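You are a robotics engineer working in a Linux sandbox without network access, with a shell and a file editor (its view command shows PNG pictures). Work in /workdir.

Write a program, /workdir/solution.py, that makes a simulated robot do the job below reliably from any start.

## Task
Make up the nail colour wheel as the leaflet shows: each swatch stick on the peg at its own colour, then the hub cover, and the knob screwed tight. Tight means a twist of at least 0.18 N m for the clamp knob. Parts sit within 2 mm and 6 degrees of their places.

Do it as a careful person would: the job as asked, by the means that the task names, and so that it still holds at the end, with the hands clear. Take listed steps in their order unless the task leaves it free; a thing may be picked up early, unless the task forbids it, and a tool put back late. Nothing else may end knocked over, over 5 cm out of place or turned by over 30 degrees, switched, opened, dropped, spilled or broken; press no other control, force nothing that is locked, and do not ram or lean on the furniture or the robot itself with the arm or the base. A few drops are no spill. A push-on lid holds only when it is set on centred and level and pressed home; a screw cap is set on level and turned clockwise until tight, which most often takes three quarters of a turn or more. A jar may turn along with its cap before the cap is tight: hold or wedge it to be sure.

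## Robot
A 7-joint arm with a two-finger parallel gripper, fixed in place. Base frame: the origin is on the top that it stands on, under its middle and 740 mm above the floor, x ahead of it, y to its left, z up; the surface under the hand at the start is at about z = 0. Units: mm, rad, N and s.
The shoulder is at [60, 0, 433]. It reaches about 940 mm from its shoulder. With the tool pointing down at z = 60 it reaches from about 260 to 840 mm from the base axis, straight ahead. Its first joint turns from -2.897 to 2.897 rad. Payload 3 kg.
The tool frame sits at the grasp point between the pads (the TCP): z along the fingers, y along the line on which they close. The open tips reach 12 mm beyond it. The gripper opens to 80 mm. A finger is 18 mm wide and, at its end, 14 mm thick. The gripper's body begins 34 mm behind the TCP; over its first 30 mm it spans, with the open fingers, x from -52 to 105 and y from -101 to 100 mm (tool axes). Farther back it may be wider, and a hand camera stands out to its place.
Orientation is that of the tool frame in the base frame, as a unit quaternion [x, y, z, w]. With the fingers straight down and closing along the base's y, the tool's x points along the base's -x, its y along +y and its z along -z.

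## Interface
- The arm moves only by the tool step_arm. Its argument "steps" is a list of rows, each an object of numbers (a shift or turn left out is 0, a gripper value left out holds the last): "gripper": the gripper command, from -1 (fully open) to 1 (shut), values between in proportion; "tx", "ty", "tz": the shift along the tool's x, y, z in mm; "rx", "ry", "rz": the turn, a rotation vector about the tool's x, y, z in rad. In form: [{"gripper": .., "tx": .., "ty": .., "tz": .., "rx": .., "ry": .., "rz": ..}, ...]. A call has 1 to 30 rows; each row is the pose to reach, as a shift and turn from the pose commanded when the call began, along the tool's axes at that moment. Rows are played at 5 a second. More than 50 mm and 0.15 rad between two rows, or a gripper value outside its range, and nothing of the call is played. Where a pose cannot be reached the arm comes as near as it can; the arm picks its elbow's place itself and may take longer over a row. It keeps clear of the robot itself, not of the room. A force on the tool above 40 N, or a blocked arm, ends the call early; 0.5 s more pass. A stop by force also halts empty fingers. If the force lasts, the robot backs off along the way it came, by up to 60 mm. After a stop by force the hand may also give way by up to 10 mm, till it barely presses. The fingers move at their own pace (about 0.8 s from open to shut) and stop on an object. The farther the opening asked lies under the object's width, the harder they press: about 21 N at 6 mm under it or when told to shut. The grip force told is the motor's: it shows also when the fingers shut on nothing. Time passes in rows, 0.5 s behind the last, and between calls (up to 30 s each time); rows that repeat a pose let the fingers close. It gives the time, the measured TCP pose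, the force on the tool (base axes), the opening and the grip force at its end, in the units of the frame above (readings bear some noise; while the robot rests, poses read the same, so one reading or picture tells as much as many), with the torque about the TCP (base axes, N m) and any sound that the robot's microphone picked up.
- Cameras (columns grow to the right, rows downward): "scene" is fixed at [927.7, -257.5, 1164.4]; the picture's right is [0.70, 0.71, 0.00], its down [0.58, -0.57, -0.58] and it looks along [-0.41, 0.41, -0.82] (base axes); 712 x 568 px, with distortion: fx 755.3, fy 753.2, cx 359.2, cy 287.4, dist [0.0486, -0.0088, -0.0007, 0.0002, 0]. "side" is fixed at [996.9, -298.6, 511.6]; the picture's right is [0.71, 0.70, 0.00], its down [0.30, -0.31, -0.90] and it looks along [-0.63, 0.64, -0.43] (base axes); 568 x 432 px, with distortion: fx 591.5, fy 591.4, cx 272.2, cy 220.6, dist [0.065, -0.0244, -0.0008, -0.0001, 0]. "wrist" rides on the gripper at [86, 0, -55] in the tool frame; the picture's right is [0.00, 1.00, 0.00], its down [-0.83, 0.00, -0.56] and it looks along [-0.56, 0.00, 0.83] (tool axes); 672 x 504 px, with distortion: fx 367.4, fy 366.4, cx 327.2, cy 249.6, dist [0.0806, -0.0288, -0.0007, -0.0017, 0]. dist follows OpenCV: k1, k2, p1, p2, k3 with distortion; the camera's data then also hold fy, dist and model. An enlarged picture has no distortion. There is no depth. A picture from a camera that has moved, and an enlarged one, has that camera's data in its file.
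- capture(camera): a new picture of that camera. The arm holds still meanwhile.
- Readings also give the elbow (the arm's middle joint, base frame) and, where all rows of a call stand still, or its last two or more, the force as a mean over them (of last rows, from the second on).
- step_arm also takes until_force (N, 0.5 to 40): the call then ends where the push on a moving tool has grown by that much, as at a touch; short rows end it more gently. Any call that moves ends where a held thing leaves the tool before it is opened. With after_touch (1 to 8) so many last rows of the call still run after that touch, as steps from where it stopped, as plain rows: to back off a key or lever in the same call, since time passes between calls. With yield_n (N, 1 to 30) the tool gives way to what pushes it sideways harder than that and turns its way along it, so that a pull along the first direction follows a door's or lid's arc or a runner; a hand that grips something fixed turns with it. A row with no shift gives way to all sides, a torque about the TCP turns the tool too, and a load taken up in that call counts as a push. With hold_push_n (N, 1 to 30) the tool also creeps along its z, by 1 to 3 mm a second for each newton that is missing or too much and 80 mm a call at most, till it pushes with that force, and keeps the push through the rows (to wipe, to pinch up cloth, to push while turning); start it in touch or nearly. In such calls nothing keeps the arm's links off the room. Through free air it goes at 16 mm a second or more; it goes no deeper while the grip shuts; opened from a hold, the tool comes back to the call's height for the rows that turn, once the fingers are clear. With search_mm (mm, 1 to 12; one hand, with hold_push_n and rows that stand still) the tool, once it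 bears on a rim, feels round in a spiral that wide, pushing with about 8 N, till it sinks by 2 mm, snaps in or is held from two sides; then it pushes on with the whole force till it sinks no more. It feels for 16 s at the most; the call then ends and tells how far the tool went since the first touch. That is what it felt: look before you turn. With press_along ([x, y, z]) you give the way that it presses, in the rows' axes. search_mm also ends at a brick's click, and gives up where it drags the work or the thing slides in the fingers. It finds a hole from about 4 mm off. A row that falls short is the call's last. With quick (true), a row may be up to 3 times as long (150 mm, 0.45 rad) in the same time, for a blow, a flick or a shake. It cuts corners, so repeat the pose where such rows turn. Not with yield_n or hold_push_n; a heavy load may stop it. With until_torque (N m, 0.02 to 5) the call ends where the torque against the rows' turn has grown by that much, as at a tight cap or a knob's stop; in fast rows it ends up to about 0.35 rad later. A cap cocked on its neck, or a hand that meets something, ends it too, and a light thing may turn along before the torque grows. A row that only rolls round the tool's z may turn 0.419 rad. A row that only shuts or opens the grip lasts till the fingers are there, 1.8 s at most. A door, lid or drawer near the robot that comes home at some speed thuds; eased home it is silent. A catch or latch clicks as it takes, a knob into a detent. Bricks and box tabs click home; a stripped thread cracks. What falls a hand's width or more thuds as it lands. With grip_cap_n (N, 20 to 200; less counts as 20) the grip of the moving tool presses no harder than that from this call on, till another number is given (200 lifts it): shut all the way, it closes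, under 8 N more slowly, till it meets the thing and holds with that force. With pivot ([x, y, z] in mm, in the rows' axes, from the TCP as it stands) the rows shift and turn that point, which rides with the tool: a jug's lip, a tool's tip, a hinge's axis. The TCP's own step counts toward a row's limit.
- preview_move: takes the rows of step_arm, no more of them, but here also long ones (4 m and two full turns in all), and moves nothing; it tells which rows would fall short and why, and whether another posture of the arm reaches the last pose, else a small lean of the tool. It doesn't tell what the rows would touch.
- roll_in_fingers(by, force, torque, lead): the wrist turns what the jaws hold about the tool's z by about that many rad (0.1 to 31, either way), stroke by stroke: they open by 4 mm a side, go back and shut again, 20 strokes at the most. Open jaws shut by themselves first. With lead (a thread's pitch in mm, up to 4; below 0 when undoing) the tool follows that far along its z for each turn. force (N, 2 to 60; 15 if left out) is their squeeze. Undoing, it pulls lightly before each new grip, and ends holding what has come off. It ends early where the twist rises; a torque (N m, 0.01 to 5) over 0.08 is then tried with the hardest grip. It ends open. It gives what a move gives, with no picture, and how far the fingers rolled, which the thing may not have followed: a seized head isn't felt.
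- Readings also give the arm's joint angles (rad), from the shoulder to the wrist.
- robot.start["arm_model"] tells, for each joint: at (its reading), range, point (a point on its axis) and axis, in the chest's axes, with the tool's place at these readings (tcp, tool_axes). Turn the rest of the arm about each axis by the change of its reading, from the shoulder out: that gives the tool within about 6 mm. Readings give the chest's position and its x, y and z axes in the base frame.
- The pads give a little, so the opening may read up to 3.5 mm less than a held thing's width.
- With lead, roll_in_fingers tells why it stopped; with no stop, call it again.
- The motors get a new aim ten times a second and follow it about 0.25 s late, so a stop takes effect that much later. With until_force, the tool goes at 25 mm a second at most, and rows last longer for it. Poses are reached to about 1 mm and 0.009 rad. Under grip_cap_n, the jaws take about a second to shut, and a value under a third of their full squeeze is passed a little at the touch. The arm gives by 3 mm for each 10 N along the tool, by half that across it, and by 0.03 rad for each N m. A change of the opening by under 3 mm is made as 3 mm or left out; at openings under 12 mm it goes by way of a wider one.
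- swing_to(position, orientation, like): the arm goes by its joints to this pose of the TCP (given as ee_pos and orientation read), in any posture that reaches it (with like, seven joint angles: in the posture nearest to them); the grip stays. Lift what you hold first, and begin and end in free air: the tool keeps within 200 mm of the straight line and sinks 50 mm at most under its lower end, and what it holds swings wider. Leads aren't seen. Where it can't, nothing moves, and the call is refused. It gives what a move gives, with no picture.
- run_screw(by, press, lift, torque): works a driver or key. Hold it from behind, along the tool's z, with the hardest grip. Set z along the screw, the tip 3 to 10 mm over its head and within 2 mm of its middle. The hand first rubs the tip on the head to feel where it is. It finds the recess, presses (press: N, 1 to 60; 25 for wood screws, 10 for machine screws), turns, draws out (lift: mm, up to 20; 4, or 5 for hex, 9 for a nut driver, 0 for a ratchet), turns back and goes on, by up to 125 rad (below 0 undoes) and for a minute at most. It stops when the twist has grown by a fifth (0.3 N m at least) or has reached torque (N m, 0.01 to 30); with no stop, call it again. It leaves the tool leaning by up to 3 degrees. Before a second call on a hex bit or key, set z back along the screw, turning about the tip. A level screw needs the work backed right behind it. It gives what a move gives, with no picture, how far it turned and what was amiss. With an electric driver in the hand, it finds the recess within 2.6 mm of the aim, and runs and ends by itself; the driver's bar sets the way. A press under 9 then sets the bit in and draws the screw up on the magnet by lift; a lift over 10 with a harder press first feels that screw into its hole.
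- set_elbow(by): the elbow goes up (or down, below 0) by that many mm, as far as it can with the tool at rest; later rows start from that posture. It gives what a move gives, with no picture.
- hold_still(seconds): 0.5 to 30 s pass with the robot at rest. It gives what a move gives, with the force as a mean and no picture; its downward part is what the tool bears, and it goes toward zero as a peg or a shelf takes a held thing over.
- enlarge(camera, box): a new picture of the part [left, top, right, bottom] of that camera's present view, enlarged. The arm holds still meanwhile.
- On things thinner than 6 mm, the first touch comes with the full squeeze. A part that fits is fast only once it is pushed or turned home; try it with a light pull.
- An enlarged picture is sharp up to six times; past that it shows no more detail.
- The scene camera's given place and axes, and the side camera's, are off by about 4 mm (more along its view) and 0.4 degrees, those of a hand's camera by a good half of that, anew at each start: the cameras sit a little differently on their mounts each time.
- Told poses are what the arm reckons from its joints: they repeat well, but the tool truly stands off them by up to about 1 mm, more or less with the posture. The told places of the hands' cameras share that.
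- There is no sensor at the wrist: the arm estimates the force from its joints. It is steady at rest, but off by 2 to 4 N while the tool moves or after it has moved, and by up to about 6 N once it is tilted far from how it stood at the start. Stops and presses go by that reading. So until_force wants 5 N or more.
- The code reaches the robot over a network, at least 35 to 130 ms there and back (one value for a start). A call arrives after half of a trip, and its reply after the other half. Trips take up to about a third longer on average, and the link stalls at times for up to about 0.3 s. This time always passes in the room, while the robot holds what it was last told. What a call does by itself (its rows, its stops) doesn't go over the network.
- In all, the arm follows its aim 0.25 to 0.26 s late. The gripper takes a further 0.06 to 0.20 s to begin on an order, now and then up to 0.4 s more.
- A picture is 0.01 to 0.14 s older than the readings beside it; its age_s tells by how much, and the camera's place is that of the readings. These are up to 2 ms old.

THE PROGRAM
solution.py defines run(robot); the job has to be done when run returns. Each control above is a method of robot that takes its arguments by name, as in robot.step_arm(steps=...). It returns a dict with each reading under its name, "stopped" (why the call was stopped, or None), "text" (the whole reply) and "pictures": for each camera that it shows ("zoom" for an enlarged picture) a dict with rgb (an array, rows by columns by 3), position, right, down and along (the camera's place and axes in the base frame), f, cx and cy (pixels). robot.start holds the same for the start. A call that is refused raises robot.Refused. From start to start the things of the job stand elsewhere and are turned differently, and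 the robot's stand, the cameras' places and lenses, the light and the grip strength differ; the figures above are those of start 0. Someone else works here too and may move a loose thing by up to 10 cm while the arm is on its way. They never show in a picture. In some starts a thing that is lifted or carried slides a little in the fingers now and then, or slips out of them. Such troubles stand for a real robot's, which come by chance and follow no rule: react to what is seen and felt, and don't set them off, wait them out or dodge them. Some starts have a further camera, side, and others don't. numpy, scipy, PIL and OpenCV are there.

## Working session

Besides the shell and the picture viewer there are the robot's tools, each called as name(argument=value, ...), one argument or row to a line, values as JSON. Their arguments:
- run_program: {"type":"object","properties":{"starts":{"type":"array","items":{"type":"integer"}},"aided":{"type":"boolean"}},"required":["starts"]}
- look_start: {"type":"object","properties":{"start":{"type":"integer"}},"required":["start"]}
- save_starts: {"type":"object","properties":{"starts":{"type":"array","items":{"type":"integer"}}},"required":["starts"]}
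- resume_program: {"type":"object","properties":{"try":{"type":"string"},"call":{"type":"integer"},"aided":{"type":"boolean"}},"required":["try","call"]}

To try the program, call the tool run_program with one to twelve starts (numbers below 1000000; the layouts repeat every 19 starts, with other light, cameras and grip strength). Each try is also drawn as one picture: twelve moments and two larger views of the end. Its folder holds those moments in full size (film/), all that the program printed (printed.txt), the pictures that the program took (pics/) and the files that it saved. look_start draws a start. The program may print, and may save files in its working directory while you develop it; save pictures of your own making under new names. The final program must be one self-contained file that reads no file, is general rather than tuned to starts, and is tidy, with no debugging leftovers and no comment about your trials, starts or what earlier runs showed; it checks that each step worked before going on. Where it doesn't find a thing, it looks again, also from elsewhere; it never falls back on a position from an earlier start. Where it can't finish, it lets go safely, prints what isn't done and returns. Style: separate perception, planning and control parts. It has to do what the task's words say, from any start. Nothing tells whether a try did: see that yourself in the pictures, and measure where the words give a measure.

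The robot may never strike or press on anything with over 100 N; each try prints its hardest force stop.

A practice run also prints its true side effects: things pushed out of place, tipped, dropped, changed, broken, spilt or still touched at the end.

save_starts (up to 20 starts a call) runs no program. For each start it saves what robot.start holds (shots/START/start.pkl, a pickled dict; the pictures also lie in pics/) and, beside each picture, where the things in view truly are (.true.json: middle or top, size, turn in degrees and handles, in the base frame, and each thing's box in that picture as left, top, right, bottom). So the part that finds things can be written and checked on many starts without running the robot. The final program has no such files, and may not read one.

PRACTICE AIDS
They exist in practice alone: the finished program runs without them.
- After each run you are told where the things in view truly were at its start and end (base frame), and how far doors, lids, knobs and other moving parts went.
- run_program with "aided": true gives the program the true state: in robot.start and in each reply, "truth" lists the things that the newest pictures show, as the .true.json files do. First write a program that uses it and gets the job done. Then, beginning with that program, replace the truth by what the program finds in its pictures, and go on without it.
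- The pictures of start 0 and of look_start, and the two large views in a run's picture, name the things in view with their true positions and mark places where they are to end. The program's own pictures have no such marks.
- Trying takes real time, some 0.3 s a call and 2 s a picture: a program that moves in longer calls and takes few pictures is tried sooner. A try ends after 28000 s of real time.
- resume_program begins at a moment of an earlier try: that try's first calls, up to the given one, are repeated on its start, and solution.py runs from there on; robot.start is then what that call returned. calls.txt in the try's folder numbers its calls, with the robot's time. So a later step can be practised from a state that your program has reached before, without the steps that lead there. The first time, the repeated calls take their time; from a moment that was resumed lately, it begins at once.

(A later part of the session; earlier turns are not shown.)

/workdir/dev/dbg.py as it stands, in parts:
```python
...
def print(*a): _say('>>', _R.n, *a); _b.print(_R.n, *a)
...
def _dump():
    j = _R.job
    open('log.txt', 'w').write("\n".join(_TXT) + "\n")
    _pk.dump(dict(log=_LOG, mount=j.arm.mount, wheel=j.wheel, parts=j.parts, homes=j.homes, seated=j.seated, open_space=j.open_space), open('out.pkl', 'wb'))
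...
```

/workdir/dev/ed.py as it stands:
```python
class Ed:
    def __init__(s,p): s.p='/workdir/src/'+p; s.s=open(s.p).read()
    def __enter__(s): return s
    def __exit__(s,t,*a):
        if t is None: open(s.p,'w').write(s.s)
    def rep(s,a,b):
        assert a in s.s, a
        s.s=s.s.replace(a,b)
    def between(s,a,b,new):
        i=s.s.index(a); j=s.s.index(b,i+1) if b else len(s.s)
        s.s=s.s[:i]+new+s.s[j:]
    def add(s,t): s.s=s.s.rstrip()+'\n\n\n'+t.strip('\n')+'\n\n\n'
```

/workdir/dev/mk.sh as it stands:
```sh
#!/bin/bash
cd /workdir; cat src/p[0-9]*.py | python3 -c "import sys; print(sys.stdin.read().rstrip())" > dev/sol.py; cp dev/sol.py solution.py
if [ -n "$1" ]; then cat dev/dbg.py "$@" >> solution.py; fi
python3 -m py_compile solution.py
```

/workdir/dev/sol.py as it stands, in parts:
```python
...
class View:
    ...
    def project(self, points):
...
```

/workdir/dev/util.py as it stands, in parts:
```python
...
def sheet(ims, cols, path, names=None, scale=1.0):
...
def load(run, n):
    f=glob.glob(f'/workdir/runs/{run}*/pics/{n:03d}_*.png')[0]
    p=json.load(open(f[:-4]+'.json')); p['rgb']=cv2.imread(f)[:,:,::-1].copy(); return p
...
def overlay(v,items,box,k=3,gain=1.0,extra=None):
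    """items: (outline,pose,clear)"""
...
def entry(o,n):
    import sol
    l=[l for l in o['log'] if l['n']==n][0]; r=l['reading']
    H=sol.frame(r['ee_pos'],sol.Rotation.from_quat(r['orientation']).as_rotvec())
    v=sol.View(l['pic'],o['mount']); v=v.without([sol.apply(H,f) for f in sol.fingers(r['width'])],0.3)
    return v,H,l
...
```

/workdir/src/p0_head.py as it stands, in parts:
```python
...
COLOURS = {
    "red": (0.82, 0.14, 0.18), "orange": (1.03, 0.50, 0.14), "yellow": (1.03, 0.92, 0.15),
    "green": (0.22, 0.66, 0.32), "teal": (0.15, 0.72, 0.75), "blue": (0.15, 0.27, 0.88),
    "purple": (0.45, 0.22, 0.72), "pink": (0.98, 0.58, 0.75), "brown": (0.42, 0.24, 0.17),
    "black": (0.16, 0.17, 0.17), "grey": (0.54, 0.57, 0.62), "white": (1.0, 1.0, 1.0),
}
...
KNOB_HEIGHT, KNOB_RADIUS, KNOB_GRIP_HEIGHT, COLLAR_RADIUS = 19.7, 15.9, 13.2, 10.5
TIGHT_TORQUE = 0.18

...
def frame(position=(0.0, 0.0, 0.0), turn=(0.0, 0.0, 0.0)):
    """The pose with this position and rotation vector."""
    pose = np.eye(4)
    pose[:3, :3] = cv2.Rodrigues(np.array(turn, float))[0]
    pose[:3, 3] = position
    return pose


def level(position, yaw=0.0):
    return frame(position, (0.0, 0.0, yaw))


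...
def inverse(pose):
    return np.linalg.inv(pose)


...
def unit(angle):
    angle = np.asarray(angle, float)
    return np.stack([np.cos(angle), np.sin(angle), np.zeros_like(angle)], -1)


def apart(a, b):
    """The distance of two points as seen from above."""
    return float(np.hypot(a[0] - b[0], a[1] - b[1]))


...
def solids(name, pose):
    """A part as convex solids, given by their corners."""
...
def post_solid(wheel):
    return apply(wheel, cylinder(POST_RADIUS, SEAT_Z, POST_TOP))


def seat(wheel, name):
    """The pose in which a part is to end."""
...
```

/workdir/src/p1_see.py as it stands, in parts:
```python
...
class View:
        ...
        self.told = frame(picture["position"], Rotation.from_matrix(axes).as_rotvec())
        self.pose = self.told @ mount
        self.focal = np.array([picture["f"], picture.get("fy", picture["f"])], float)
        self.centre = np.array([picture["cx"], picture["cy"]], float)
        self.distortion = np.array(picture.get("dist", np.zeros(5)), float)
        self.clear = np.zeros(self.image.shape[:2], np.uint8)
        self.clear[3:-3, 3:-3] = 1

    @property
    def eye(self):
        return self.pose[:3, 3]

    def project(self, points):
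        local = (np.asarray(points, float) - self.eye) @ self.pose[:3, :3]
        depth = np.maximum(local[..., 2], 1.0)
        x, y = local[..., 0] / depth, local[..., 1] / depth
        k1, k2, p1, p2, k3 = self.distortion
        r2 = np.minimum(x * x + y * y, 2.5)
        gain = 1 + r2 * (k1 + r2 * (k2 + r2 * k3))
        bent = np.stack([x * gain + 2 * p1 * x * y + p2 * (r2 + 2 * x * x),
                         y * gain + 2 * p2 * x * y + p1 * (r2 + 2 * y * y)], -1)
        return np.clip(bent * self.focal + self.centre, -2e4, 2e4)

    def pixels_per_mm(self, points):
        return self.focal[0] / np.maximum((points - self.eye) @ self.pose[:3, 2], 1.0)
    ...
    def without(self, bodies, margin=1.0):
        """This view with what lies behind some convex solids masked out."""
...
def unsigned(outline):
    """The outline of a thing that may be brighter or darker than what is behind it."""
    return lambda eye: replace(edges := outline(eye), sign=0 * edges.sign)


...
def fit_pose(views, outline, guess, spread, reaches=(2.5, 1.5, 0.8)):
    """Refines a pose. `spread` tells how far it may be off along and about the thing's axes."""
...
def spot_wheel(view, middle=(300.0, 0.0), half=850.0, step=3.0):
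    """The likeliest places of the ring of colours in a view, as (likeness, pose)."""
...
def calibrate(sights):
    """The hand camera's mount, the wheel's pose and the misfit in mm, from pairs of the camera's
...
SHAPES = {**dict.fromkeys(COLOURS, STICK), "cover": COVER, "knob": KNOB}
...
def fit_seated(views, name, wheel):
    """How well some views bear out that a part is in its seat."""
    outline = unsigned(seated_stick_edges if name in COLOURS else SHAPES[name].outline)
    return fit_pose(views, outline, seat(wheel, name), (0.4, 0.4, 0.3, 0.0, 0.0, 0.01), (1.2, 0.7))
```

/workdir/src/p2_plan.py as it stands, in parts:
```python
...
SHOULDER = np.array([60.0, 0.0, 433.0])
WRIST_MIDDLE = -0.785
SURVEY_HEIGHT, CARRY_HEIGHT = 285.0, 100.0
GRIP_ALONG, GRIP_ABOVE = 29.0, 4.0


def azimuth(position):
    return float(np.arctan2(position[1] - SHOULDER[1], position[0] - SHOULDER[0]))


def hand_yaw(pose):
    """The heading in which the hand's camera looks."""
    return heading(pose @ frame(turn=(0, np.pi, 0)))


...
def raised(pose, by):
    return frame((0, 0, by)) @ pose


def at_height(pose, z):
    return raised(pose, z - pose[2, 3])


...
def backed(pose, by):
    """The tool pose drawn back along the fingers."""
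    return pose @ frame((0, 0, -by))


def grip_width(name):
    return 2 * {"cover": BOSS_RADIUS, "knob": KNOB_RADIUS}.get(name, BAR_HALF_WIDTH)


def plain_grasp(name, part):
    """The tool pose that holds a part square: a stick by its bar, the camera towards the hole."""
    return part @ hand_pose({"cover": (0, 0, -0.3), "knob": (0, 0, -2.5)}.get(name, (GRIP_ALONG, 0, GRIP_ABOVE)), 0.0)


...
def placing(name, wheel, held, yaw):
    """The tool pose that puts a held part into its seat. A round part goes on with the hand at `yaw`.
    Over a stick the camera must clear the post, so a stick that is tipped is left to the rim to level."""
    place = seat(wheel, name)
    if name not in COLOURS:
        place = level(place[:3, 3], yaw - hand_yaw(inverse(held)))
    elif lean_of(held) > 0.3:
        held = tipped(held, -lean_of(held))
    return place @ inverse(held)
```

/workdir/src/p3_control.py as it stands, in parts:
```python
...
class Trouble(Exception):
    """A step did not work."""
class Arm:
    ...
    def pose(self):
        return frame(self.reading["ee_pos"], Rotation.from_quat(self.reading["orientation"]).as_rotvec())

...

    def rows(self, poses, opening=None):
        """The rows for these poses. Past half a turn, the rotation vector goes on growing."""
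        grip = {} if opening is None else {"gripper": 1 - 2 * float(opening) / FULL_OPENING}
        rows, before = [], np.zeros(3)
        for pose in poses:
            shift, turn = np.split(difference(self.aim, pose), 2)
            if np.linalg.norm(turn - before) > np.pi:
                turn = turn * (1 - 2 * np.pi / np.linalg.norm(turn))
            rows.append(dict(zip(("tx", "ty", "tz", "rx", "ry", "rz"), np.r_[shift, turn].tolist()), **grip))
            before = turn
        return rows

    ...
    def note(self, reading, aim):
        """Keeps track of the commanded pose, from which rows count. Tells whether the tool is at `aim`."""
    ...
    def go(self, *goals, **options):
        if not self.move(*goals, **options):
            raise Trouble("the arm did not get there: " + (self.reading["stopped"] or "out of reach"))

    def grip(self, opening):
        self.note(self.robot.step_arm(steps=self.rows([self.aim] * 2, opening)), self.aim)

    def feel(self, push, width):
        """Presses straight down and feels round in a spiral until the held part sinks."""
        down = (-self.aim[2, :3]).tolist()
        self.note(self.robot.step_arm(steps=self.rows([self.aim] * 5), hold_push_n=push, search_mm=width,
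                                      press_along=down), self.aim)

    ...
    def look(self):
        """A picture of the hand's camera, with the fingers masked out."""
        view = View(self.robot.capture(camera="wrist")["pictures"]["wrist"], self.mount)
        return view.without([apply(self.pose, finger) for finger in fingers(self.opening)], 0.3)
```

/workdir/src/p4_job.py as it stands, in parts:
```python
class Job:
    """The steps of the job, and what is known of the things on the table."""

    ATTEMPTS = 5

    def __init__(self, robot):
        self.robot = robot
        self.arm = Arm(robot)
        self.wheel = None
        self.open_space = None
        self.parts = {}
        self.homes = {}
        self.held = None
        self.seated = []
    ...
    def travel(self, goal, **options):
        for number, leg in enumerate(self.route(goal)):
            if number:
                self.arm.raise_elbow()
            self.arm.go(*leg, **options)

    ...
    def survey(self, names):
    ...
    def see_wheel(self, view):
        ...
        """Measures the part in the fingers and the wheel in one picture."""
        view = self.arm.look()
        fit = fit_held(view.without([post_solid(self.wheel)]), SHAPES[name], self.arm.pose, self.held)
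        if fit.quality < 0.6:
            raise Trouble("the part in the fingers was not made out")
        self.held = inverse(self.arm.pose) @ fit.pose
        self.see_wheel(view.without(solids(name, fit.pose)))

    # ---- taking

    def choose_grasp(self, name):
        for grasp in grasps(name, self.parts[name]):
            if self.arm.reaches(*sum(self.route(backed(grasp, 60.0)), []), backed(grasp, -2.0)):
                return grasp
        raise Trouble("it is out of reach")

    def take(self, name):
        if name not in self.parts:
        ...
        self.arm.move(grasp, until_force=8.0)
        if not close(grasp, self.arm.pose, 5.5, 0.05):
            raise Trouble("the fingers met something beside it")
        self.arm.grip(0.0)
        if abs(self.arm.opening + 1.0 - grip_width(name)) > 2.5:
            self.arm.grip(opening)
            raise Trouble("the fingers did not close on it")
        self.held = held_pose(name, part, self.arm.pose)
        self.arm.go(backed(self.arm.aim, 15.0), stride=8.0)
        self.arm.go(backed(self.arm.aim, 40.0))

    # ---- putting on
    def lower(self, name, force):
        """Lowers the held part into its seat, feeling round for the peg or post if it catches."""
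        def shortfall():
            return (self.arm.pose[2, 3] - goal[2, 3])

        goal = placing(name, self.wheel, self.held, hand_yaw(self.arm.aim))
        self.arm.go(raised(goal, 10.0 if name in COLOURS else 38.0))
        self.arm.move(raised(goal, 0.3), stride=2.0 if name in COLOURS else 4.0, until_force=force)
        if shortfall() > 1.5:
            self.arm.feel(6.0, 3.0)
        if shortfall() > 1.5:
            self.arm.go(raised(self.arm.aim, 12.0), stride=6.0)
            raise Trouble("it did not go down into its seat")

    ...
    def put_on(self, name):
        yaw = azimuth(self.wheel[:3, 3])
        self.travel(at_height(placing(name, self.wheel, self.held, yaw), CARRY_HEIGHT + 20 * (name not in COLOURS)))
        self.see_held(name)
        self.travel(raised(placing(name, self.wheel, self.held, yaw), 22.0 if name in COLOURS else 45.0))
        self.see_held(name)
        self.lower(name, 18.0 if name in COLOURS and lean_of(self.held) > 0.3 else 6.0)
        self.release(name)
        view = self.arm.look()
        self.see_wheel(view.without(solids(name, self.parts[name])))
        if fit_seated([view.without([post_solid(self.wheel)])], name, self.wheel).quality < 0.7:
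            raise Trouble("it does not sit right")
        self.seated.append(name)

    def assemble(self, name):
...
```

View /workdir/k.png

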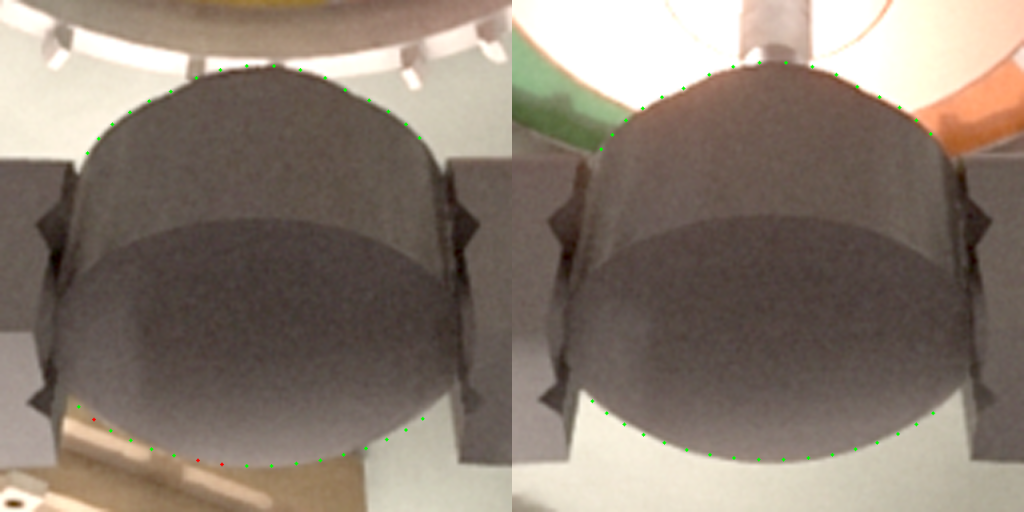

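```bash
cd /workdir/dev && python3 - <<'EOF'
from ed import Ed
with Ed('p0_head.py') as e:
    e.rep("TIGHT_TORQUE = 0.18","THREAD_PITCH, THREAD_TRAVEL, TIGHT_TORQUE = 1.25, 7.0, 0.18")
with Ed('p1_see.py') as e:
    e.rep('''    return fit_pose(views, outline, seat(wheel, name), (0.4, 0.4, 0.3, 0.0, 0.0, 0.01), (1.2, 0.7))
''','''    return fit_pose(views, outline, seat(wheel, name), (0.4, 0.4, 0.3, 0.0, 0.0, 0.01), (1.2, 0.7))


def knob_gap(view, wheel):
    """How far above its seat the knob stands on the post, or None if it is not seen there."""
    outline, place = unsigned(knob_edges), seat(wheel, "knob")
    fit = max((fit_pose([view], outline, place @ frame((0, 0, z)), (0.3, 0.3, 1.5, 0.0, 0.0, 0.0), (1.5, 0.8))
               for z in np.arange(-1.0, 15.0, 1.5)), key=lambda fit: fit.evidence)
    return fit.pose[2, 3] - place[2, 3] if fit.quality > 0.7 else None
''')
with Ed('p2_plan.py') as e:
    e.rep("GRIP_ALONG, GRIP_ABOVE = 29.0, 4.0","GRIP_ALONG, GRIP_ABOVE = 29.0, 4.0\nSTROKE = 4.8")
    e.rep('''    place = seat(wheel, name)
    if name not in COLOURS:
        place = level(place[:3, 3], yaw - hand_yaw(inverse(held)))''','''    place = seat(wheel, name)
    if name not in COLOURS:
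        place = level(place[:3, 3] + [0, 0, THREAD_TRAVEL * (name == "knob")], yaw - hand_yaw(inverse(held)))''')
    e.add('''
def lifting(grasp):
    """The way out from a grasp. Next to the robot's stand it leads outwards before it leads up."""
    clear = backed(grasp, 20.0)
    if grasp[2, 2] > -0.997 and apart(grasp[:3, 3], SHOULDER) < 400.0:
        return [clear, frame(45.0 * unit(np.arctan2(grasp[1, 3], grasp[0, 3]))) @ clear]
    return [clear, backed(grasp, 55.0)]


def winding_grasp(wheel, gap):
    """The tool pose round the knob on its post, with the wrist wound back for a stroke."""
    place = seat(wheel, "knob")[:3, 3] + [0, 0, gap]
    return plain_grasp("knob", level(place, azimuth(place) - WRIST_MIDDLE + STROKE / 2))
''')
with Ed('p3_control.py') as e:
    e.rep('''    def feel(self, push, width):''','''    def roll(self, by, rate, pitch=0.0, **guards):
        """Turns the tool clockwise about its axis, `rate` rad a row, following a thread of this pitch."""
        count = int(abs(by) / rate) + 1
        poses = [self.aim @ frame((0, 0, pitch * turn / (2 * np.pi)), (0, 0, turn))
                 for turn in by * np.arange(1, count + 1) / count]
        return self.note(self.robot.step_arm(steps=self.rows(poses + poses[-1:]), **guards), poses[-1])

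    def feel(self, push, width):''')
    e.rep('''    def rows(self, poses''','''    @property
    def torque(self):
        return self.reading["ft_torque"][2]

    @property
    def twist(self):
        return twist(self.aim, -self.reading["joint angles"][6])

    def rows(self, poses''')
with Ed('p4_job.py') as e:
    e.rep('''        self.arm.go(backed(self.arm.aim, 15.0), stride=8.0)
        self.arm.go(backed(self.arm.aim, 40.0))
''','''        clear, away = lifting(self.arm.aim)
        self.arm.go(clear, stride=10.0)
        self.arm.go(away)
''')
    e.rep('''        self.arm.go(raised(goal, 10.0 if name in COLOURS else 38.0))''','''        self.arm.go(raised(goal, {"cover": 38.0, "knob": 12.0}.get(name, 10.0)))''')
    e.rep('''stride=2.0 if name in COLOURS else 4.0,''','''stride=4.0 if name == "cover" else 2.0,''')
    e.rep('''yaw), 22.0 if name in COLOURS else 45.0))''','''yaw), 45.0 if name == "cover" else 22.0))''')
    e.rep('''        if fit_seated([view.without([post_solid(self.wheel)])], name, self.wheel).quality < 0.7:
            raise Trouble("it does not sit right")
''','''        if not sits_right(view, name, self.wheel):
            raise Trouble("it does not sit right")
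''')
    e.add('''
    # ---- tightening

    def see_knob(self):
        view = self.arm.look()
        self.see_wheel(view.without(solids("knob", self.parts["knob"])))
        gap = knob_gap(view, self.wheel)
        if gap is None:
            raise Trouble("the knob was not made out on its post")
        self.parts["knob"] = raised(seat(self.wheel, "knob"), gap)
        return gap

    def stroke(self):
        """Turns the knob by one stroke of the wrist and lets go. Tells the twist that the fingers held."""
        self.arm.grip(0.0)
        if abs(self.arm.opening + 1.0 - grip_width("knob")) > 2.5:
            raise Trouble("the fingers did not close on the knob")
        if not self.arm.roll(STROKE - 0.5, 0.3, THREAD_PITCH, until_torque=0.3):
            self.arm.roll(0.6, 0.06)
        held = self.arm.torque
        self.arm.grip(grip_width("knob") + 14.0)
        return held - self.arm.torque

    def tighten(self):
        self.travel(at_height(winding_grasp(self.wheel, 0.0), CARRY_HEIGHT), opening=grip_width("knob") + 14.0)
        gap = self.see_knob()
        for _ in range(self.STROKES):
            self.arm.go(winding_grasp(self.wheel, gap))
            torque = self.stroke()
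            self.arm.roll(self.arm.twist + WRIST_MIDDLE - STROKE / 2, 0.4)
            gap = self.see_knob()
            print(f"gap {gap:.1f} torque {torque:.2f}")
            if gap < 1.0 and torque > 1.2 * TIGHT_TORQUE:
                return
        raise Trouble("the knob did not get tight")
'''.replace("\n    # ---- t","    # ---- t",1).replace('XX',''))
    e.s=e.s.replace("\n\n\n    # ---- tightening","\n\n    # ---- tightening")
    e.rep("    ATTEMPTS = 5\n","    ATTEMPTS = 5\n    STROKES = 14\n")
with Ed('p1_see.py') as e:
    e.add('''
def sits_right(view, name, wheel):
    if name == "knob":
        gap = knob_gap(view, wheel)
        return gap is not None and gap < THREAD_TRAVEL + 1.5
    return fit_seated([view.without([post_solid(wheel)])], name, wheel).quality > 0.7
''')
EOF
cat > x_all.py <<'EOF'

def run(robot):
    job = Job(robot)
    try:
        job.spot_wheel(); job.calibrate(); job.survey(list(SHAPES))
        print('found', len(job.parts), [n for n in SHAPES if n not in job.parts])
        for name in SHAPES:
            job.assemble(name)
        job.tighten()
        job.arm.go(at_height(job.arm.aim, 200.0))
        print('done')
    except Trouble as t:
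        print('FAILED', t)
    finally:
        _dump()
EOF
cd ..; dev/mk.sh dev/x_all.py; sed -n '/def lower/,/def release/p' src/p4_job.py; tail -45 src/p4_job.py | head -12
```

```text
    def lower(self, name, force):
        """Lowers the held part into its seat, feeling round for the peg or post if it catches."""
        def shortfall():
            return (self.arm.pose[2, 3] - goal[2, 3])

        goal = placing(name, self.wheel, self.held, hand_yaw(self.arm.aim))
        self.arm.go(raised(goal, {"cover": 38.0, "knob": 12.0}.get(name, 10.0)))
        self.arm.move(raised(goal, 0.3), stride=4.0 if name == "cover" else 2.0, until_force=force)
        if shortfall() > 1.5:
            self.arm.feel(6.0, 3.0)
        if shortfall() > 1.5:
            self.arm.go(raised(self.arm.aim, 12.0), stride=6.0)
            raise Trouble("it did not go down into its seat")

    def release(self, name):
                    self.take(name)
                self.put_on(name)
                return
            except Trouble as trouble:
                print(f"{name}: {trouble}")
                if self.held is not None and self.arm.opening < grip_width(name) - 5.0:
                    self.parts[name], self.held = self.arm.pose @ self.held, None
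        raise Trouble(f"{name} could not be put on")

    # ---- tightening

    def see_knob(self):
```

```bash
cd /workdir/dev && python3 - <<'EOF'
from ed import Ed
with Ed('p4_job.py') as e:
    e.rep('''        if shortfall() > 1.5:
            self.arm.go(raised(self.arm.aim, 12.0), stride=6.0)''','''        if shortfall() > (5.0 if name == "knob" else 1.5):
            self.arm.go(raised(self.arm.aim, 12.0), stride=6.0)''')
EOF
cd ..; dev/mk.sh dev/x_all.py
```

```text
(no output)
```

run_program(
  starts=[1,9,5,18],
  aided=true,
)

```text
start 1: the program ran to its end; ended at 10 s after 5 calls; force stops 0; side effects: none; picture: runs/019_start1/film.png
truly, at the start (base frame, mm): colour wheel base middle [326.0, -100.0, 30.0], turned -67.0 degrees; swatch stick middle [418.0, 106.0, 34.0], turned 67.0 degrees; swatch stick middle [180.0, -254.0, 34.0], turned -141.0 degrees; swatch stick middle [523.0, 62.0, 34.0], turned 67.0 degrees; swatch stick middle [383.0, 121.0, 34.0], turned 67.0 degrees; swatch stick middle [228.0, -313.0, 34.0], turned -141.0 degrees; swatch stick middle [132.0, -195.0, 34.0], turned -141.0 degrees; swatch stick middle [488.0, 77.0, 34.0], turned 67.0 degrees; swatch stick middle [108.0, -166.0, 34.0], turned -141.0 degrees; swatch stick middle [558.0, 48.0, 34.0], turned 67.0 degrees; swatch stick middle [204.0, -283.0, 34.0], turned -141.0 degrees; swatch stick middle [453.0, 92.0, 34.0], turned 67.0 degrees; swatch stick middle [156.0, -225.0, 34.0], turned -141.0 degrees; hub cover middle [515.0, 191.0, 31.0], turned 67.0 degrees; clamp knob middle [67.0, -297.0, 31.0], turned 39.0 degrees; colour wheel parts board middle [491.0, 133.0, 16.0], turned -113.0 degrees
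truly, at the end (base frame, mm): colour wheel base middle [326.0, -100.0, 30.0], turned -67.0 degrees; swatch stick middle [418.0, 106.0, 34.0], turned 67.0 degrees; swatch stick middle [180.0, -254.0, 34.0], turned -141.0 degrees; swatch stick middle [523.0, 62.0, 34.0], turned 67.0 degrees; swatch stick middle [383.0, 121.0, 34.0], turned 67.0 degrees; swatch stick middle [228.0, -313.0, 34.0], turned -141.0 degrees; swatch stick middle [132.0, -195.0, 34.0], turned -141.0 degrees; swatch stick middle [488.0, 77.0, 34.0], turned 67.0 degrees; swatch stick middle [108.0, -166.0, 34.0], turned -141.0 degrees; swatch stick middle [558.0, 48.0, 34.0], turned 67.0 degrees; swatch stick middle [204.0, -283.0, 34.0], turned -141.0 degrees; swatch stick middle [453.0, 92.0, 34.0], turned 67.0 degrees; swatch stick middle [156.0, -225.0, 34.0], turned -141.0 degrees; hub cover middle [515.0, 191.0, 31.0], turned 67.0 degrees; clamp knob middle [67.0, -297.0, 31.0], turned 39.0 degrees; colour wheel leaflet middle [456.0, -328.0, 133.0], turned -128.0 degrees
5 FAILED the arm did not get there: out of reach

start 9: the program ran to its end; ended at 692 s after 635 calls; force stops 0; side effects: none; picture: runs/019_start9/film.png
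truly, at the start (base frame, mm): colour wheel base middle [197.0, 436.0, 30.0], turned -138.0 degrees; swatch stick middle [93.0, 282.0, 34.0], turned -142.0 degrees; swatch stick middle [326.0, 598.0, 34.0], turned 54.0 degrees; swatch stick middle [23.0, 372.0, 34.0], turned -142.0 degrees; swatch stick middle [117.0, 252.0, 34.0], turned -142.0 degrees; swatch stick middle [264.0, 643.0, 34.0], turned 54.0 degrees; swatch stick middle [387.0, 553.0, 34.0], turned 54.0 degrees; swatch stick middle [47.0, 342.0, 34.0], turned -142.0 degrees; swatch stick middle [418.0, 531.0, 34.0], turned 54.0 degrees; swatch stick middle [0.0, 402.0, 34.0], turned -142.0 degrees; swatch stick middle [295.0, 620.0, 34.0], turned 54.0 degrees; swatch stick middle [70.0, 312.0, 34.0], turned -142.0 degrees; swatch stick middle [356.0, 576.0, 34.0], turned 54.0 degrees; hub cover middle [-33.0, 256.0, 31.0], turned -142.0 degrees; clamp knob middle [425.0, 668.0, 31.0], turned -126.0 degrees; colour wheel parts board middle [372.0, 630.0, 16.0], turned 54.0 degrees
truly, at the end (base frame, mm): colour wheel base middle [238.0, 381.0, 30.0], turned -138.0 degrees; swatch stick middle [284.0, 329.0, 24.0], turned -49.0 degrees; swatch stick middle [252.0, 313.0, 24.0], turned -78.0 degrees; swatch stick middle [216.0, 315.0, 24.0], turned -108.0 degrees; swatch stick middle [185.0, 335.0, 24.0], turned -138.0 degrees; swatch stick middle [169.0, 368.0, 24.0], turned -169.0 degrees; swatch stick middle [171.0, 403.0, 24.0], turned 162.0 degrees; swatch stick middle [191.0, 433.0, 24.0], turned 132.0 degrees; swatch stick middle [223.0, 450.0, 24.0], turned 102.0 degrees; swatch stick middle [259.0, 448.0, 24.0], turned 72.0 degrees; swatch stick middle [290.0, 428.0, 24.0], turned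 42.0 degrees; swatch stick middle [306.0, 396.0, 24.0], turned 12.0 degrees; swatch stick middle [304.0, 360.0, 24.0], turned -18.0 degrees; hub cover middle [237.0, 381.0, 35.0], turned -154.0 degrees; clamp knob middle [238.0, 381.0, 56.0], turned -164.0 degrees; colour wheel parts board middle [16.0, 294.0, 16.0], turned 38.0 degrees
32 found 14 []
529 cover: the arm did not get there: out of reach
585 gap 6.0 torque -0.07
591 gap 5.2 torque -0.02
597 gap 4.3 torque -0.12
603 gap 3.5 torque 0.03
609 gap 2.7 torque -0.03
615 gap 1.9 torque 0.02
621 gap 0.8 torque 0.00
627 gap -0.0 torque -0.02
634 gap -0.7 torque 0.34
635 done

start 5: the program ran to its end; ended at 752 s after 562 calls; force stops 0; side effects: none; picture: runs/019_start5/film.png
truly, at the start (base frame, mm): colour wheel base middle [208.0, 517.0, 30.0], turned -126.0 degrees; swatch stick middle [163.0, 308.0, 34.0], turned -135.0 degrees; swatch stick middle [387.0, 638.0, 34.0], turned 40.0 degrees; swatch stick middle [82.0, 388.0, 34.0], turned -135.0 degrees; swatch stick middle [190.0, 281.0, 34.0], turned -135.0 degrees; swatch stick middle [338.0, 696.0, 34.0], turned 40.0 degrees; swatch stick middle [436.0, 579.0, 34.0], turned 40.0 degrees; swatch stick middle [109.0, 361.0, 34.0], turned -135.0 degrees; swatch stick middle [460.0, 550.0, 34.0], turned 40.0 degrees; swatch stick middle [55.0, 415.0, 34.0], turned -135.0 degrees; swatch stick middle [362.0, 667.0, 34.0], turned 40.0 degrees; swatch stick middle [136.0, 335.0, 34.0], turned -135.0 degrees; swatch stick middle [411.0, 609.0, 34.0], turned 40.0 degrees; hub cover middle [41.0, 266.0, 31.0], turned -135.0 degrees; clamp knob middle [500.0, 682.0, 31.0], turned -140.0 degrees; colour wheel parts board middle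 [85.0, 310.0, 16.0], turned 45.0 degrees
truly, at the end (base frame, mm): colour wheel base middle [249.0, 463.0, 30.0], turned -124.0 degrees; swatch stick middle [307.0, 423.0, 24.0], turned -34.0 degrees; swatch stick middle [279.0, 400.0, 24.0], turned -64.0 degrees; swatch stick middle [244.0, 393.0, 24.0], turned -94.0 degrees; swatch stick middle [209.0, 406.0, 24.0], turned -125.0 degrees; swatch stick middle [186.0, 433.0, 24.0], turned -155.0 degrees; swatch stick middle [179.0, 469.0, 24.0], turned 175.0 degrees; swatch stick middle [192.0, 503.0, 24.0], turned 145.0 degrees; swatch stick middle [219.0, 526.0, 24.0], turned 115.0 degrees; swatch stick middle [254.0, 533.0, 24.0], turned 86.0 degrees; swatch stick middle [289.0, 521.0, 24.0], turned 55.0 degrees; swatch stick middle [312.0, 493.0, 24.0], turned 26.0 degrees; swatch stick middle [319.0, 458.0, 24.0], turned -4.0 degrees; hub cover middle [249.0, 463.0, 36.0], turned 24.0 degrees; clamp knob middle [249.0, 463.0, 57.0], turned 149.0 degrees; colour wheel parts board middle [85.0, 310.0, 16.0], turned 45.0 degrees
32 found 14 []
55 red: the wheel was not where it had been
520 gap 6.3 torque -0.02
526 gap 5.3 torque -0.06
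532 gap 4.6 torque 0.03
538 gap 3.7 torque -0.01
544 gap 2.8 torque -0.01
550 gap 1.9 torque -0.04
556 gap 1.1 torque -0.03
562 FAILED the knob was not made out on its post

start 18: the program ran to its end; ended at 688 s after 489 calls; force stops 0; side effects: none; picture: runs/019_start18/film.png
truly, at the start (base frame, mm): colour wheel base middle [490.0, 224.0, 30.0], turned 78.0 degrees; swatch stick middle [265.0, 162.0, 34.0], turned 161.0 degrees; swatch stick middle [725.0, 265.0, 34.0], turned -18.0 degrees; swatch stick middle [301.0, 270.0, 34.0], turned 161.0 degrees; swatch stick middle [253.0, 126.0, 34.0], turned 161.0 degrees; swatch stick middle [748.0, 337.0, 34.0], turned -18.0 degrees; swatch stick middle [701.0, 193.0, 34.0], turned -18.0 degrees; swatch stick middle [289.0, 234.0, 34.0], turned 161.0 degrees; swatch stick middle [689.0, 156.0, 34.0], turned -18.0 degrees; swatch stick middle [313.0, 306.0, 34.0], turned 161.0 degrees; swatch stick middle [736.0, 301.0, 34.0], turned -18.0 degrees; swatch stick middle [277.0, 198.0, 34.0], turned 161.0 degrees; swatch stick middle [713.0, 229.0, 34.0], turned -18.0 degrees; hub cover middle [174.0, 253.0, 31.0], turned 161.0 degrees; clamp knob middle [822.0, 192.0, 31.0], turned 162.0 degrees; colour wheel parts board middle [769.0, 230.0, 16.0], turned -18.0 degrees
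truly, at the end (base frame, mm): colour wheel base middle [493.0, 222.0, 30.0], turned 78.0 degrees; swatch stick middle [425.0, 236.0, 24.0], turned 168.0 degrees; swatch stick middle [441.0, 268.0, 24.0], turned 138.0 degrees; swatch stick middle [471.0, 288.0, 24.0], turned 108.0 degrees; swatch stick middle [508.0, 290.0, 24.0], turned 77.0 degrees; swatch stick middle [540.0, 273.0, 24.0], turned 48.0 degrees; swatch stick middle [560.0, 243.0, 24.0], turned 18.0 degrees; swatch stick middle [561.0, 206.0, 24.0], turned -13.0 degrees; swatch stick middle [545.0, 175.0, 24.0], turned -42.0 degrees; swatch stick middle [514.0, 155.0, 24.0], turned -72.0 degrees; swatch stick middle [478.0, 153.0, 24.0], turned -102.0 degrees; swatch stick middle [446.0, 170.0, 24.0], turned -132.0 degrees; swatch stick middle [426.0, 200.0, 24.0], turned -162.0 degrees; hub cover middle [493.0, 222.0, 35.0], turned 98.0 degrees; clamp knob middle [493.0, 222.0, 56.0], turned -164.0 degrees; colour wheel parts board middle [233.0, 233.0, 16.0], turned -19.0 degrees
32 found 14 []
432 gap 6.0 torque 0.03
439 gap 5.7 torque 0.05
445 gap 4.8 torque 0.06
451 gap 4.0 torque -0.01
457 gap 3.1 torque 0.01
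463 gap 2.2 torque -0.04
469 gap 1.4 torque 0.01
475 gap 0.6 torque -0.01
481 gap -0.3 torque -0.03
488 gap -0.7 torque 0.35
489 done
```

```bash
cd /workdir && cat runs/019_start1/calls.txt | cut -c1-300; cat runs/019_start1/log.txt | cut -c1-300; for s in 9 5 18; do echo == $s; grep -v -E "  pv |track_wheel|fit_held|identify |fit_seated|row [0-9]+: the force on the tool changed" runs/019_start$s/log.txt | cut -c1-230 | grep -v gap; grep -c " pv " runs/019_start$s/log.txt; done
```

```text
1 2.5 s step_arm
2 5.3 s step_arm
3 6.5 s step_arm
4 7.5 s set_elbow
5 10.3 s step_arm
>> 5 FAILED the arm did not get there: out of reach
== 9
  6 fit_wheel_afar [245.8 393.4  -3. ] [  0.   -0.1 -46. ] q=0.86 div:0.96 hub:0.90 rim:0.68
  10 fit_wheel_afar [243.6 394.8  -2.8] [  0.1  -0.1 -46.1] q=0.92 div:0.91 hub:1.00 rim:0.87
  14 fit_wheel_afar [242.1 392.4  -2.7] [  0.1   0.1 -46.1] q=0.91 div:0.90 hub:1.00 rim:0.86
  18 fit_wheel_afar [244.4 391.3  -2.8] [ -0.   0. -46.] q=0.92 div:0.91 hub:1.00 rim:0.86
>> 32 found 14 []
  grasp red [ -0.  -0. -10.] 2.53
  grasp red [  0.  -0. -10.] 2.54
  grasp green [-10.  -4.  -9.] 2.62
  grasp green [-10.  -4.  -9.] 2.62
   [263 312s step_arm] [202.1, 433.0, 29.4] F=[1.5, -0.1, 0.9] T=[0.08, 0.34, 0.01] w=9.2 row 5: it sank and bears again, or is held from two sides; the commanded pose is now the measured one  | 
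  grasp cover [  7.   8. -80.] -0.52
  grasp cover [  7.   8. -80.] -0.52
>> 529 cover: the arm did not get there: out of reach
  537 identify_askew cover [244.8 386.2  46. ] [ 0.2 -0.4  0. ] q=0.87 bor:0.71 bos:0.95 dis:0.89
   [630 684s step_arm] [239.4, 381.9, 62.8] F=[0.2, 1.7, -0.3] T=[0.13, 0.21, -0.23] w=31.1 row 14: the torque grew by the amount asked; the commanded pose is now the measured one  | 
>> 635 done
168
== 5
  6 fit_wheel_afar [210.5 515.2  -3.6] [  0.1   0.3 -36.3] q=0.93 div:0.94 hub:1.00 rim:0.86
  10 fit_wheel_afar [210.5 519.3  -3.7] [ -0.    0.  -36.3] q=0.91 div:0.92 hub:1.00 rim:0.83
  14 fit_wheel_afar [206.2 519.9  -3.5] [  0.1  -0.1 -36.3] q=0.90 div:0.90 hub:1.00 rim:0.83
  18 fit_wheel_afar [205.4 515.3  -4. ] [  0.2   0.1 -36.3] q=0.91 div:0.91 hub:1.00 rim:0.84
>> 32 found 14 []
  55 fit_wheel_afar [247.7 466.5  -1.2] [ -0.    0.1 -35.6] q=0.86 div:0.93 hub:0.76 rim:0.82
>> 55 red: the wheel was not where it had been
   [115 197s step_arm] [241.2, 407.3, 28.8] F=[-0.1, 1.6, 1.3] T=[-0.14, -0.12, 0.03] w=9.3 row 5: it sank and bears again, or is held from two sides; the commanded pose is now the measured one  | 
   [166 277s step_arm] [194.1, 439.2, 32.3] F=[-1.0, 0.1, -0.6] T=[-0.01, -0.22, 0.13] w=9.0 row 5: it sank and bears again, or is held from two sides; the commanded pose is now the measured one  | 
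   [194 323s step_arm] [188.4, 469.0, 29.2] F=[-0.6, 3.6, 0.0] T=[-0.32, -0.01, 0.11] w=9.3 row 5: it sank and bears again, or is held from two sides; the commanded pose is now the measured one  | 
   [344 531s step_arm] [305.8, 459.6, 34.0] F=[0.6, 2.1, 1.9] T=[-0.19, -0.04, 0.15] w=9.2 row 5: it sank and bears again, or is held from two sides; the commanded pose is now the measured one  | 
  grasp cover [ 4. -4. 86.] 3.14
  grasp cover [ 4. -4. 86.] 3.14
   [432 593s step_arm] [246.7, 462.1, 46.6] F=[-3.5, 1.5, -1.0] T=[-0.11, -0.33, 0.12] w=27.1 row 5: it sank and bears again, or is held from two sides; the commanded pose is now the measured one  | 
  grasp knob [-10.  -3.  33.] -1.57
  grasp knob [-10.  -3.  33.] -1.57
   [505 644s step_arm] [248.3, 465.8, 70.5] F=[-2.9, 1.1, 2.0] T=[-0.04, -0.34, 0.11] w=31.0 row 5: it sank and bears again, or is held from two sides; the commanded pose is now the measured one  | 
>> 562 FAILED the knob was not made out on its post
104
== 18
  6 fit_wheel_afar [486.7 226.6   1. ] [  0.4   0.  168.2] q=0.92 div:0.91 hub:1.00 rim:0.88
  10 fit_wheel_afar [488.3 220.4   0.9] [  0.2   0.4 168.2] q=0.91 div:0.90 hub:1.00 rim:0.83
  14 fit_wheel_afar [494.3 222.1   1. ] [  0.    0.2 168.3] q=0.92 div:0.91 hub:1.00 rim:0.87
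  18 fit_wheel_afar [492.6 228.    1.1] [  0.1  -0.1 168.3] q=0.93 div:0.94 hub:0.97 rim:0.88
>> 32 found 14 []
   [128 196s step_arm] [502.3, 282.9, 30.5] F=[-0.8, 0.2, 0.1] T=[0.12, -0.01, -0.1] w=9.1 row 5: it sank and bears again, or is held from two sides; the commanded pose is now the measured one  | 
   [154 232s step_arm] [529.8, 270.1, 30.0] F=[-0.2, -0.2, 1.1] T=[-0.1, -0.08, 0.07] w=9.1 row 5: it sank and bears again, or is held from two sides; the commanded pose is now the measured one  | 
   [207 308s step_arm] [547.9, 211.7, 29.9] F=[-1.3, -0.6, 1.1] T=[-0.05, -0.22, -0.06] w=9.1 row 5: it sank and bears again, or is held from two sides; the commanded pose is now the measured one  | 
   [336 488s step_arm] [432.1, 205.6, 30.8] F=[-0.7, -0.2, -0.2] T=[-0.03, -0.2, -0.09] w=9.1 row 5: it sank and bears again, or is held from two sides; the commanded pose is now the measured one  | 
   [368 528s step_arm] [490.8, 225.7, 46.2] F=[-0.6, -0.8, 1.0] T=[-0.04, -0.02, -0.08] w=26.3 row 5: it sank and bears again, or is held from two sides; the commanded pose is now the measured one  | 
  grasp knob [-5. -2. 46.] -1.05
  grasp knob [-5. -2. 46.] -1.05
   [435 590s step_arm] [490.6, 223.4, 69.5] F=[-1.5, -0.2, 0.1] T=[-0.05, -0.1, -0.17] w=30.8 row 5: the torque grew by the amount asked; the commanded pose is now the measured one  | 
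   [484 680s step_arm] [493.1, 220.5, 63.5] F=[0.2, -0.2, 1.2] T=[-0.16, 0.16, -0.1] w=31.2 row 8: the torque grew by the amount asked; the commanded pose is now the measured one  | 
>> 489 done
28
```

View /workdir/runs/019_start9/film.png

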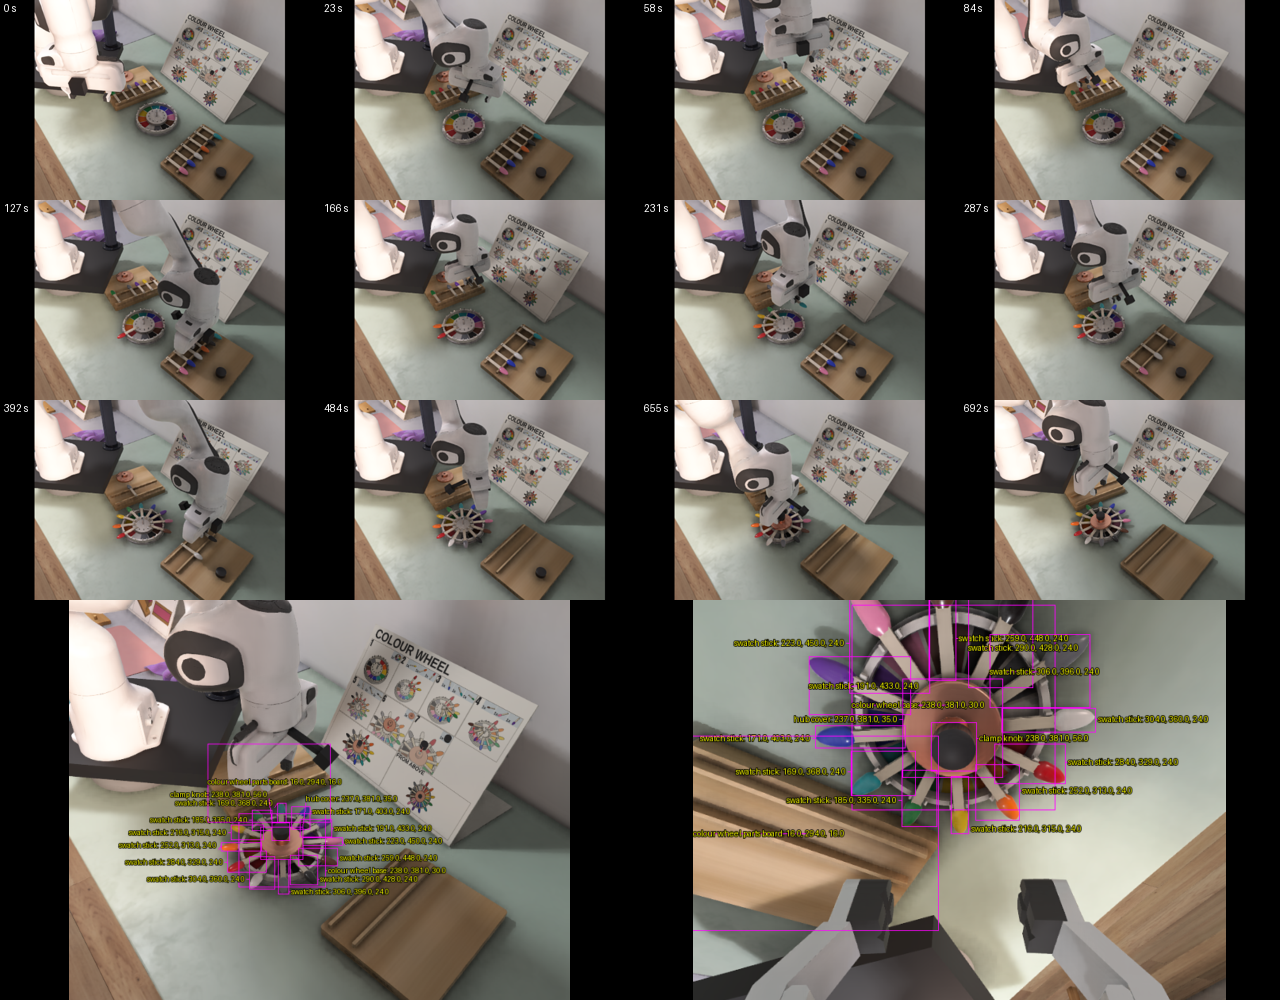

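```bash
cd /workdir/dev && sed -n '/grasp cover/,/identify knob/p' ../runs/019_start9/log.txt | grep -v " pv " | cut -c1-200; cat > t_knob.py <<'EOF'
import pickle, glob, numpy as np, sol
from sol import *
from util import *
ims=[];names=[]
o=pickle.load(open(glob.glob('../runs/019_start5/out.pkl')[0],'rb'))
for n in (550,556,562):
    v,H,l=entry(o,n); P=l['parts']['knob']; k=[t for t in l['truth'] if 'knob' in t['name']][0]
    P=level((*l['wheel'][:2,3],P[2,3]-0.9)); f=fit_pose([v],unsigned(knob_edges),P,(0.3,0.3,1.5,0,0,0),(1.5,0.8)); print(n,f.pose[:3,3],f.quality,f.support,k['centre'])
    c=v.project(P[:3,3]-[0,0,8]).astype(int); box=(c[0]-90,c[1]-90,c[0]+90,c[1]+90)
    ims.append(overlay(v,[(unsigned(knob_edges),f.pose,v)],box,2,1.3)); names.append(n)
sheet(ims,3,'../k.png',names)
o=pickle.load(open(glob.glob('../runs/019_start9/out.pkl')[0],'rb'))
print([(l['n'],*l['wheel'][:2,3].round(0).astype(int).tolist()) for l in o['log'][10::4]])
EOF
python3 t_knob.py
```

```text
  grasp cover [  7.   8. -80.] -0.52
  457 identify cover [-33.3 256.7  40.8] [1.3 1.4 1.2] [0. 0. 0.]
  grasp cover [  7.   8. -80.] -0.52
   [517 497s step_arm] [-33.1, 257.5, 41.7] F=[-0.5, 0.5, -0.7] T=[0.0, 0.16, 0.07] w=42.2 row 2: the force on the tool changed by as much as was asked; the commanded pose now lies on the row's line, 
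  522 fit_held [ 0.8  0.4 -0.4] [ 0.3 -0.3  0. ] q=0.86 bor:1.00 bos:0.82 dis:0.77
  522 track_wheel [ 0.3 -0.  -0. ] [ 0.   0.  -0.1]
  524 fit_held [ 0.5  0.2 -0.5] [-0.2 -0.1  0. ] q=0.89 bor:1.00 bos:0.82 dis:0.84
  524 track_wheel [-0.1  0.1 -0.1] [ 0.  0. -0.]
   [526 508s step_arm] [244.6, 390.7, 71.3] F=[1.0, -0.1, -2.3] T=[0.11, 0.21, -0.08] w=26.6 row 6: the force on the tool changed by as much as was asked; the commanded pose now lies on the row's line
>> 529 cover: the arm did not get there: out of reach
  537 identify_askew cover [244.8 386.2  46. ] [ 0.2 -0.4  0. ] q=0.87 bor:0.71 bos:0.95 dis:0.89
  545 fit_held [0.1 0.8 0.1] [0.7 0.1 0. ] q=0.81 bor:1.00 bos:0.80 dis:0.68
  545 track_wheel [ 3.9 -2.6 -0.1] [ 0.   0.  -0.5]
  547 fit_held [-0.  -0.2  0. ] [-0.1 -0.1  0. ] q=0.84 bor:1.00 bos:0.78 dis:0.75
  547 track_wheel [0.1 0.1 0. ] [ 0.  0. -0.]
  553 track_wheel [ 0.1 -0.1  0. ] [0. 0. 0.]
  553 fit_seated cover q=0.87 bos:0.70 dis:0.95
  558 identify knob [424.9 667.5  39.4] [-0.2 -0.5  0.3] [0. 0. 0.]
550 [248.41482635 463.19203072  67.94048481] 0.8139739317583592 {'skirt': 0.7222222222222222, 'top': 0.8888888888888888} [248.0, 463.0, 59.0]
556 [248.95905692 463.14570758  67.41301628] 0.7436413582188646 {'skirt': 0.6111111111111112, 'top': 0.8518518518518519} [249.0, 463.0, 58.0]
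562 [249.24737936 462.9737117   66.23459424] 0.6371126306987884 {'skirt': 0.5555555555555556, 'top': 0.7037037037037037} [249.0, 463.0, 57.0]
[(42, 244, 393), (71, 244, 393), (97, 244, 393), (147, 244, 393), (196, 244, 393), (223, 244, 393), (248, 244, 393), (274, 244, 390), (299, 244, 390), (323, 244, 390), (347, 244, 390), (373, 244, 390), (457, 244, 390), (537, 244, 390), (558, 245, 386), (579, 245, 386), (603, 243, 384), (627, 240, 382)]
```

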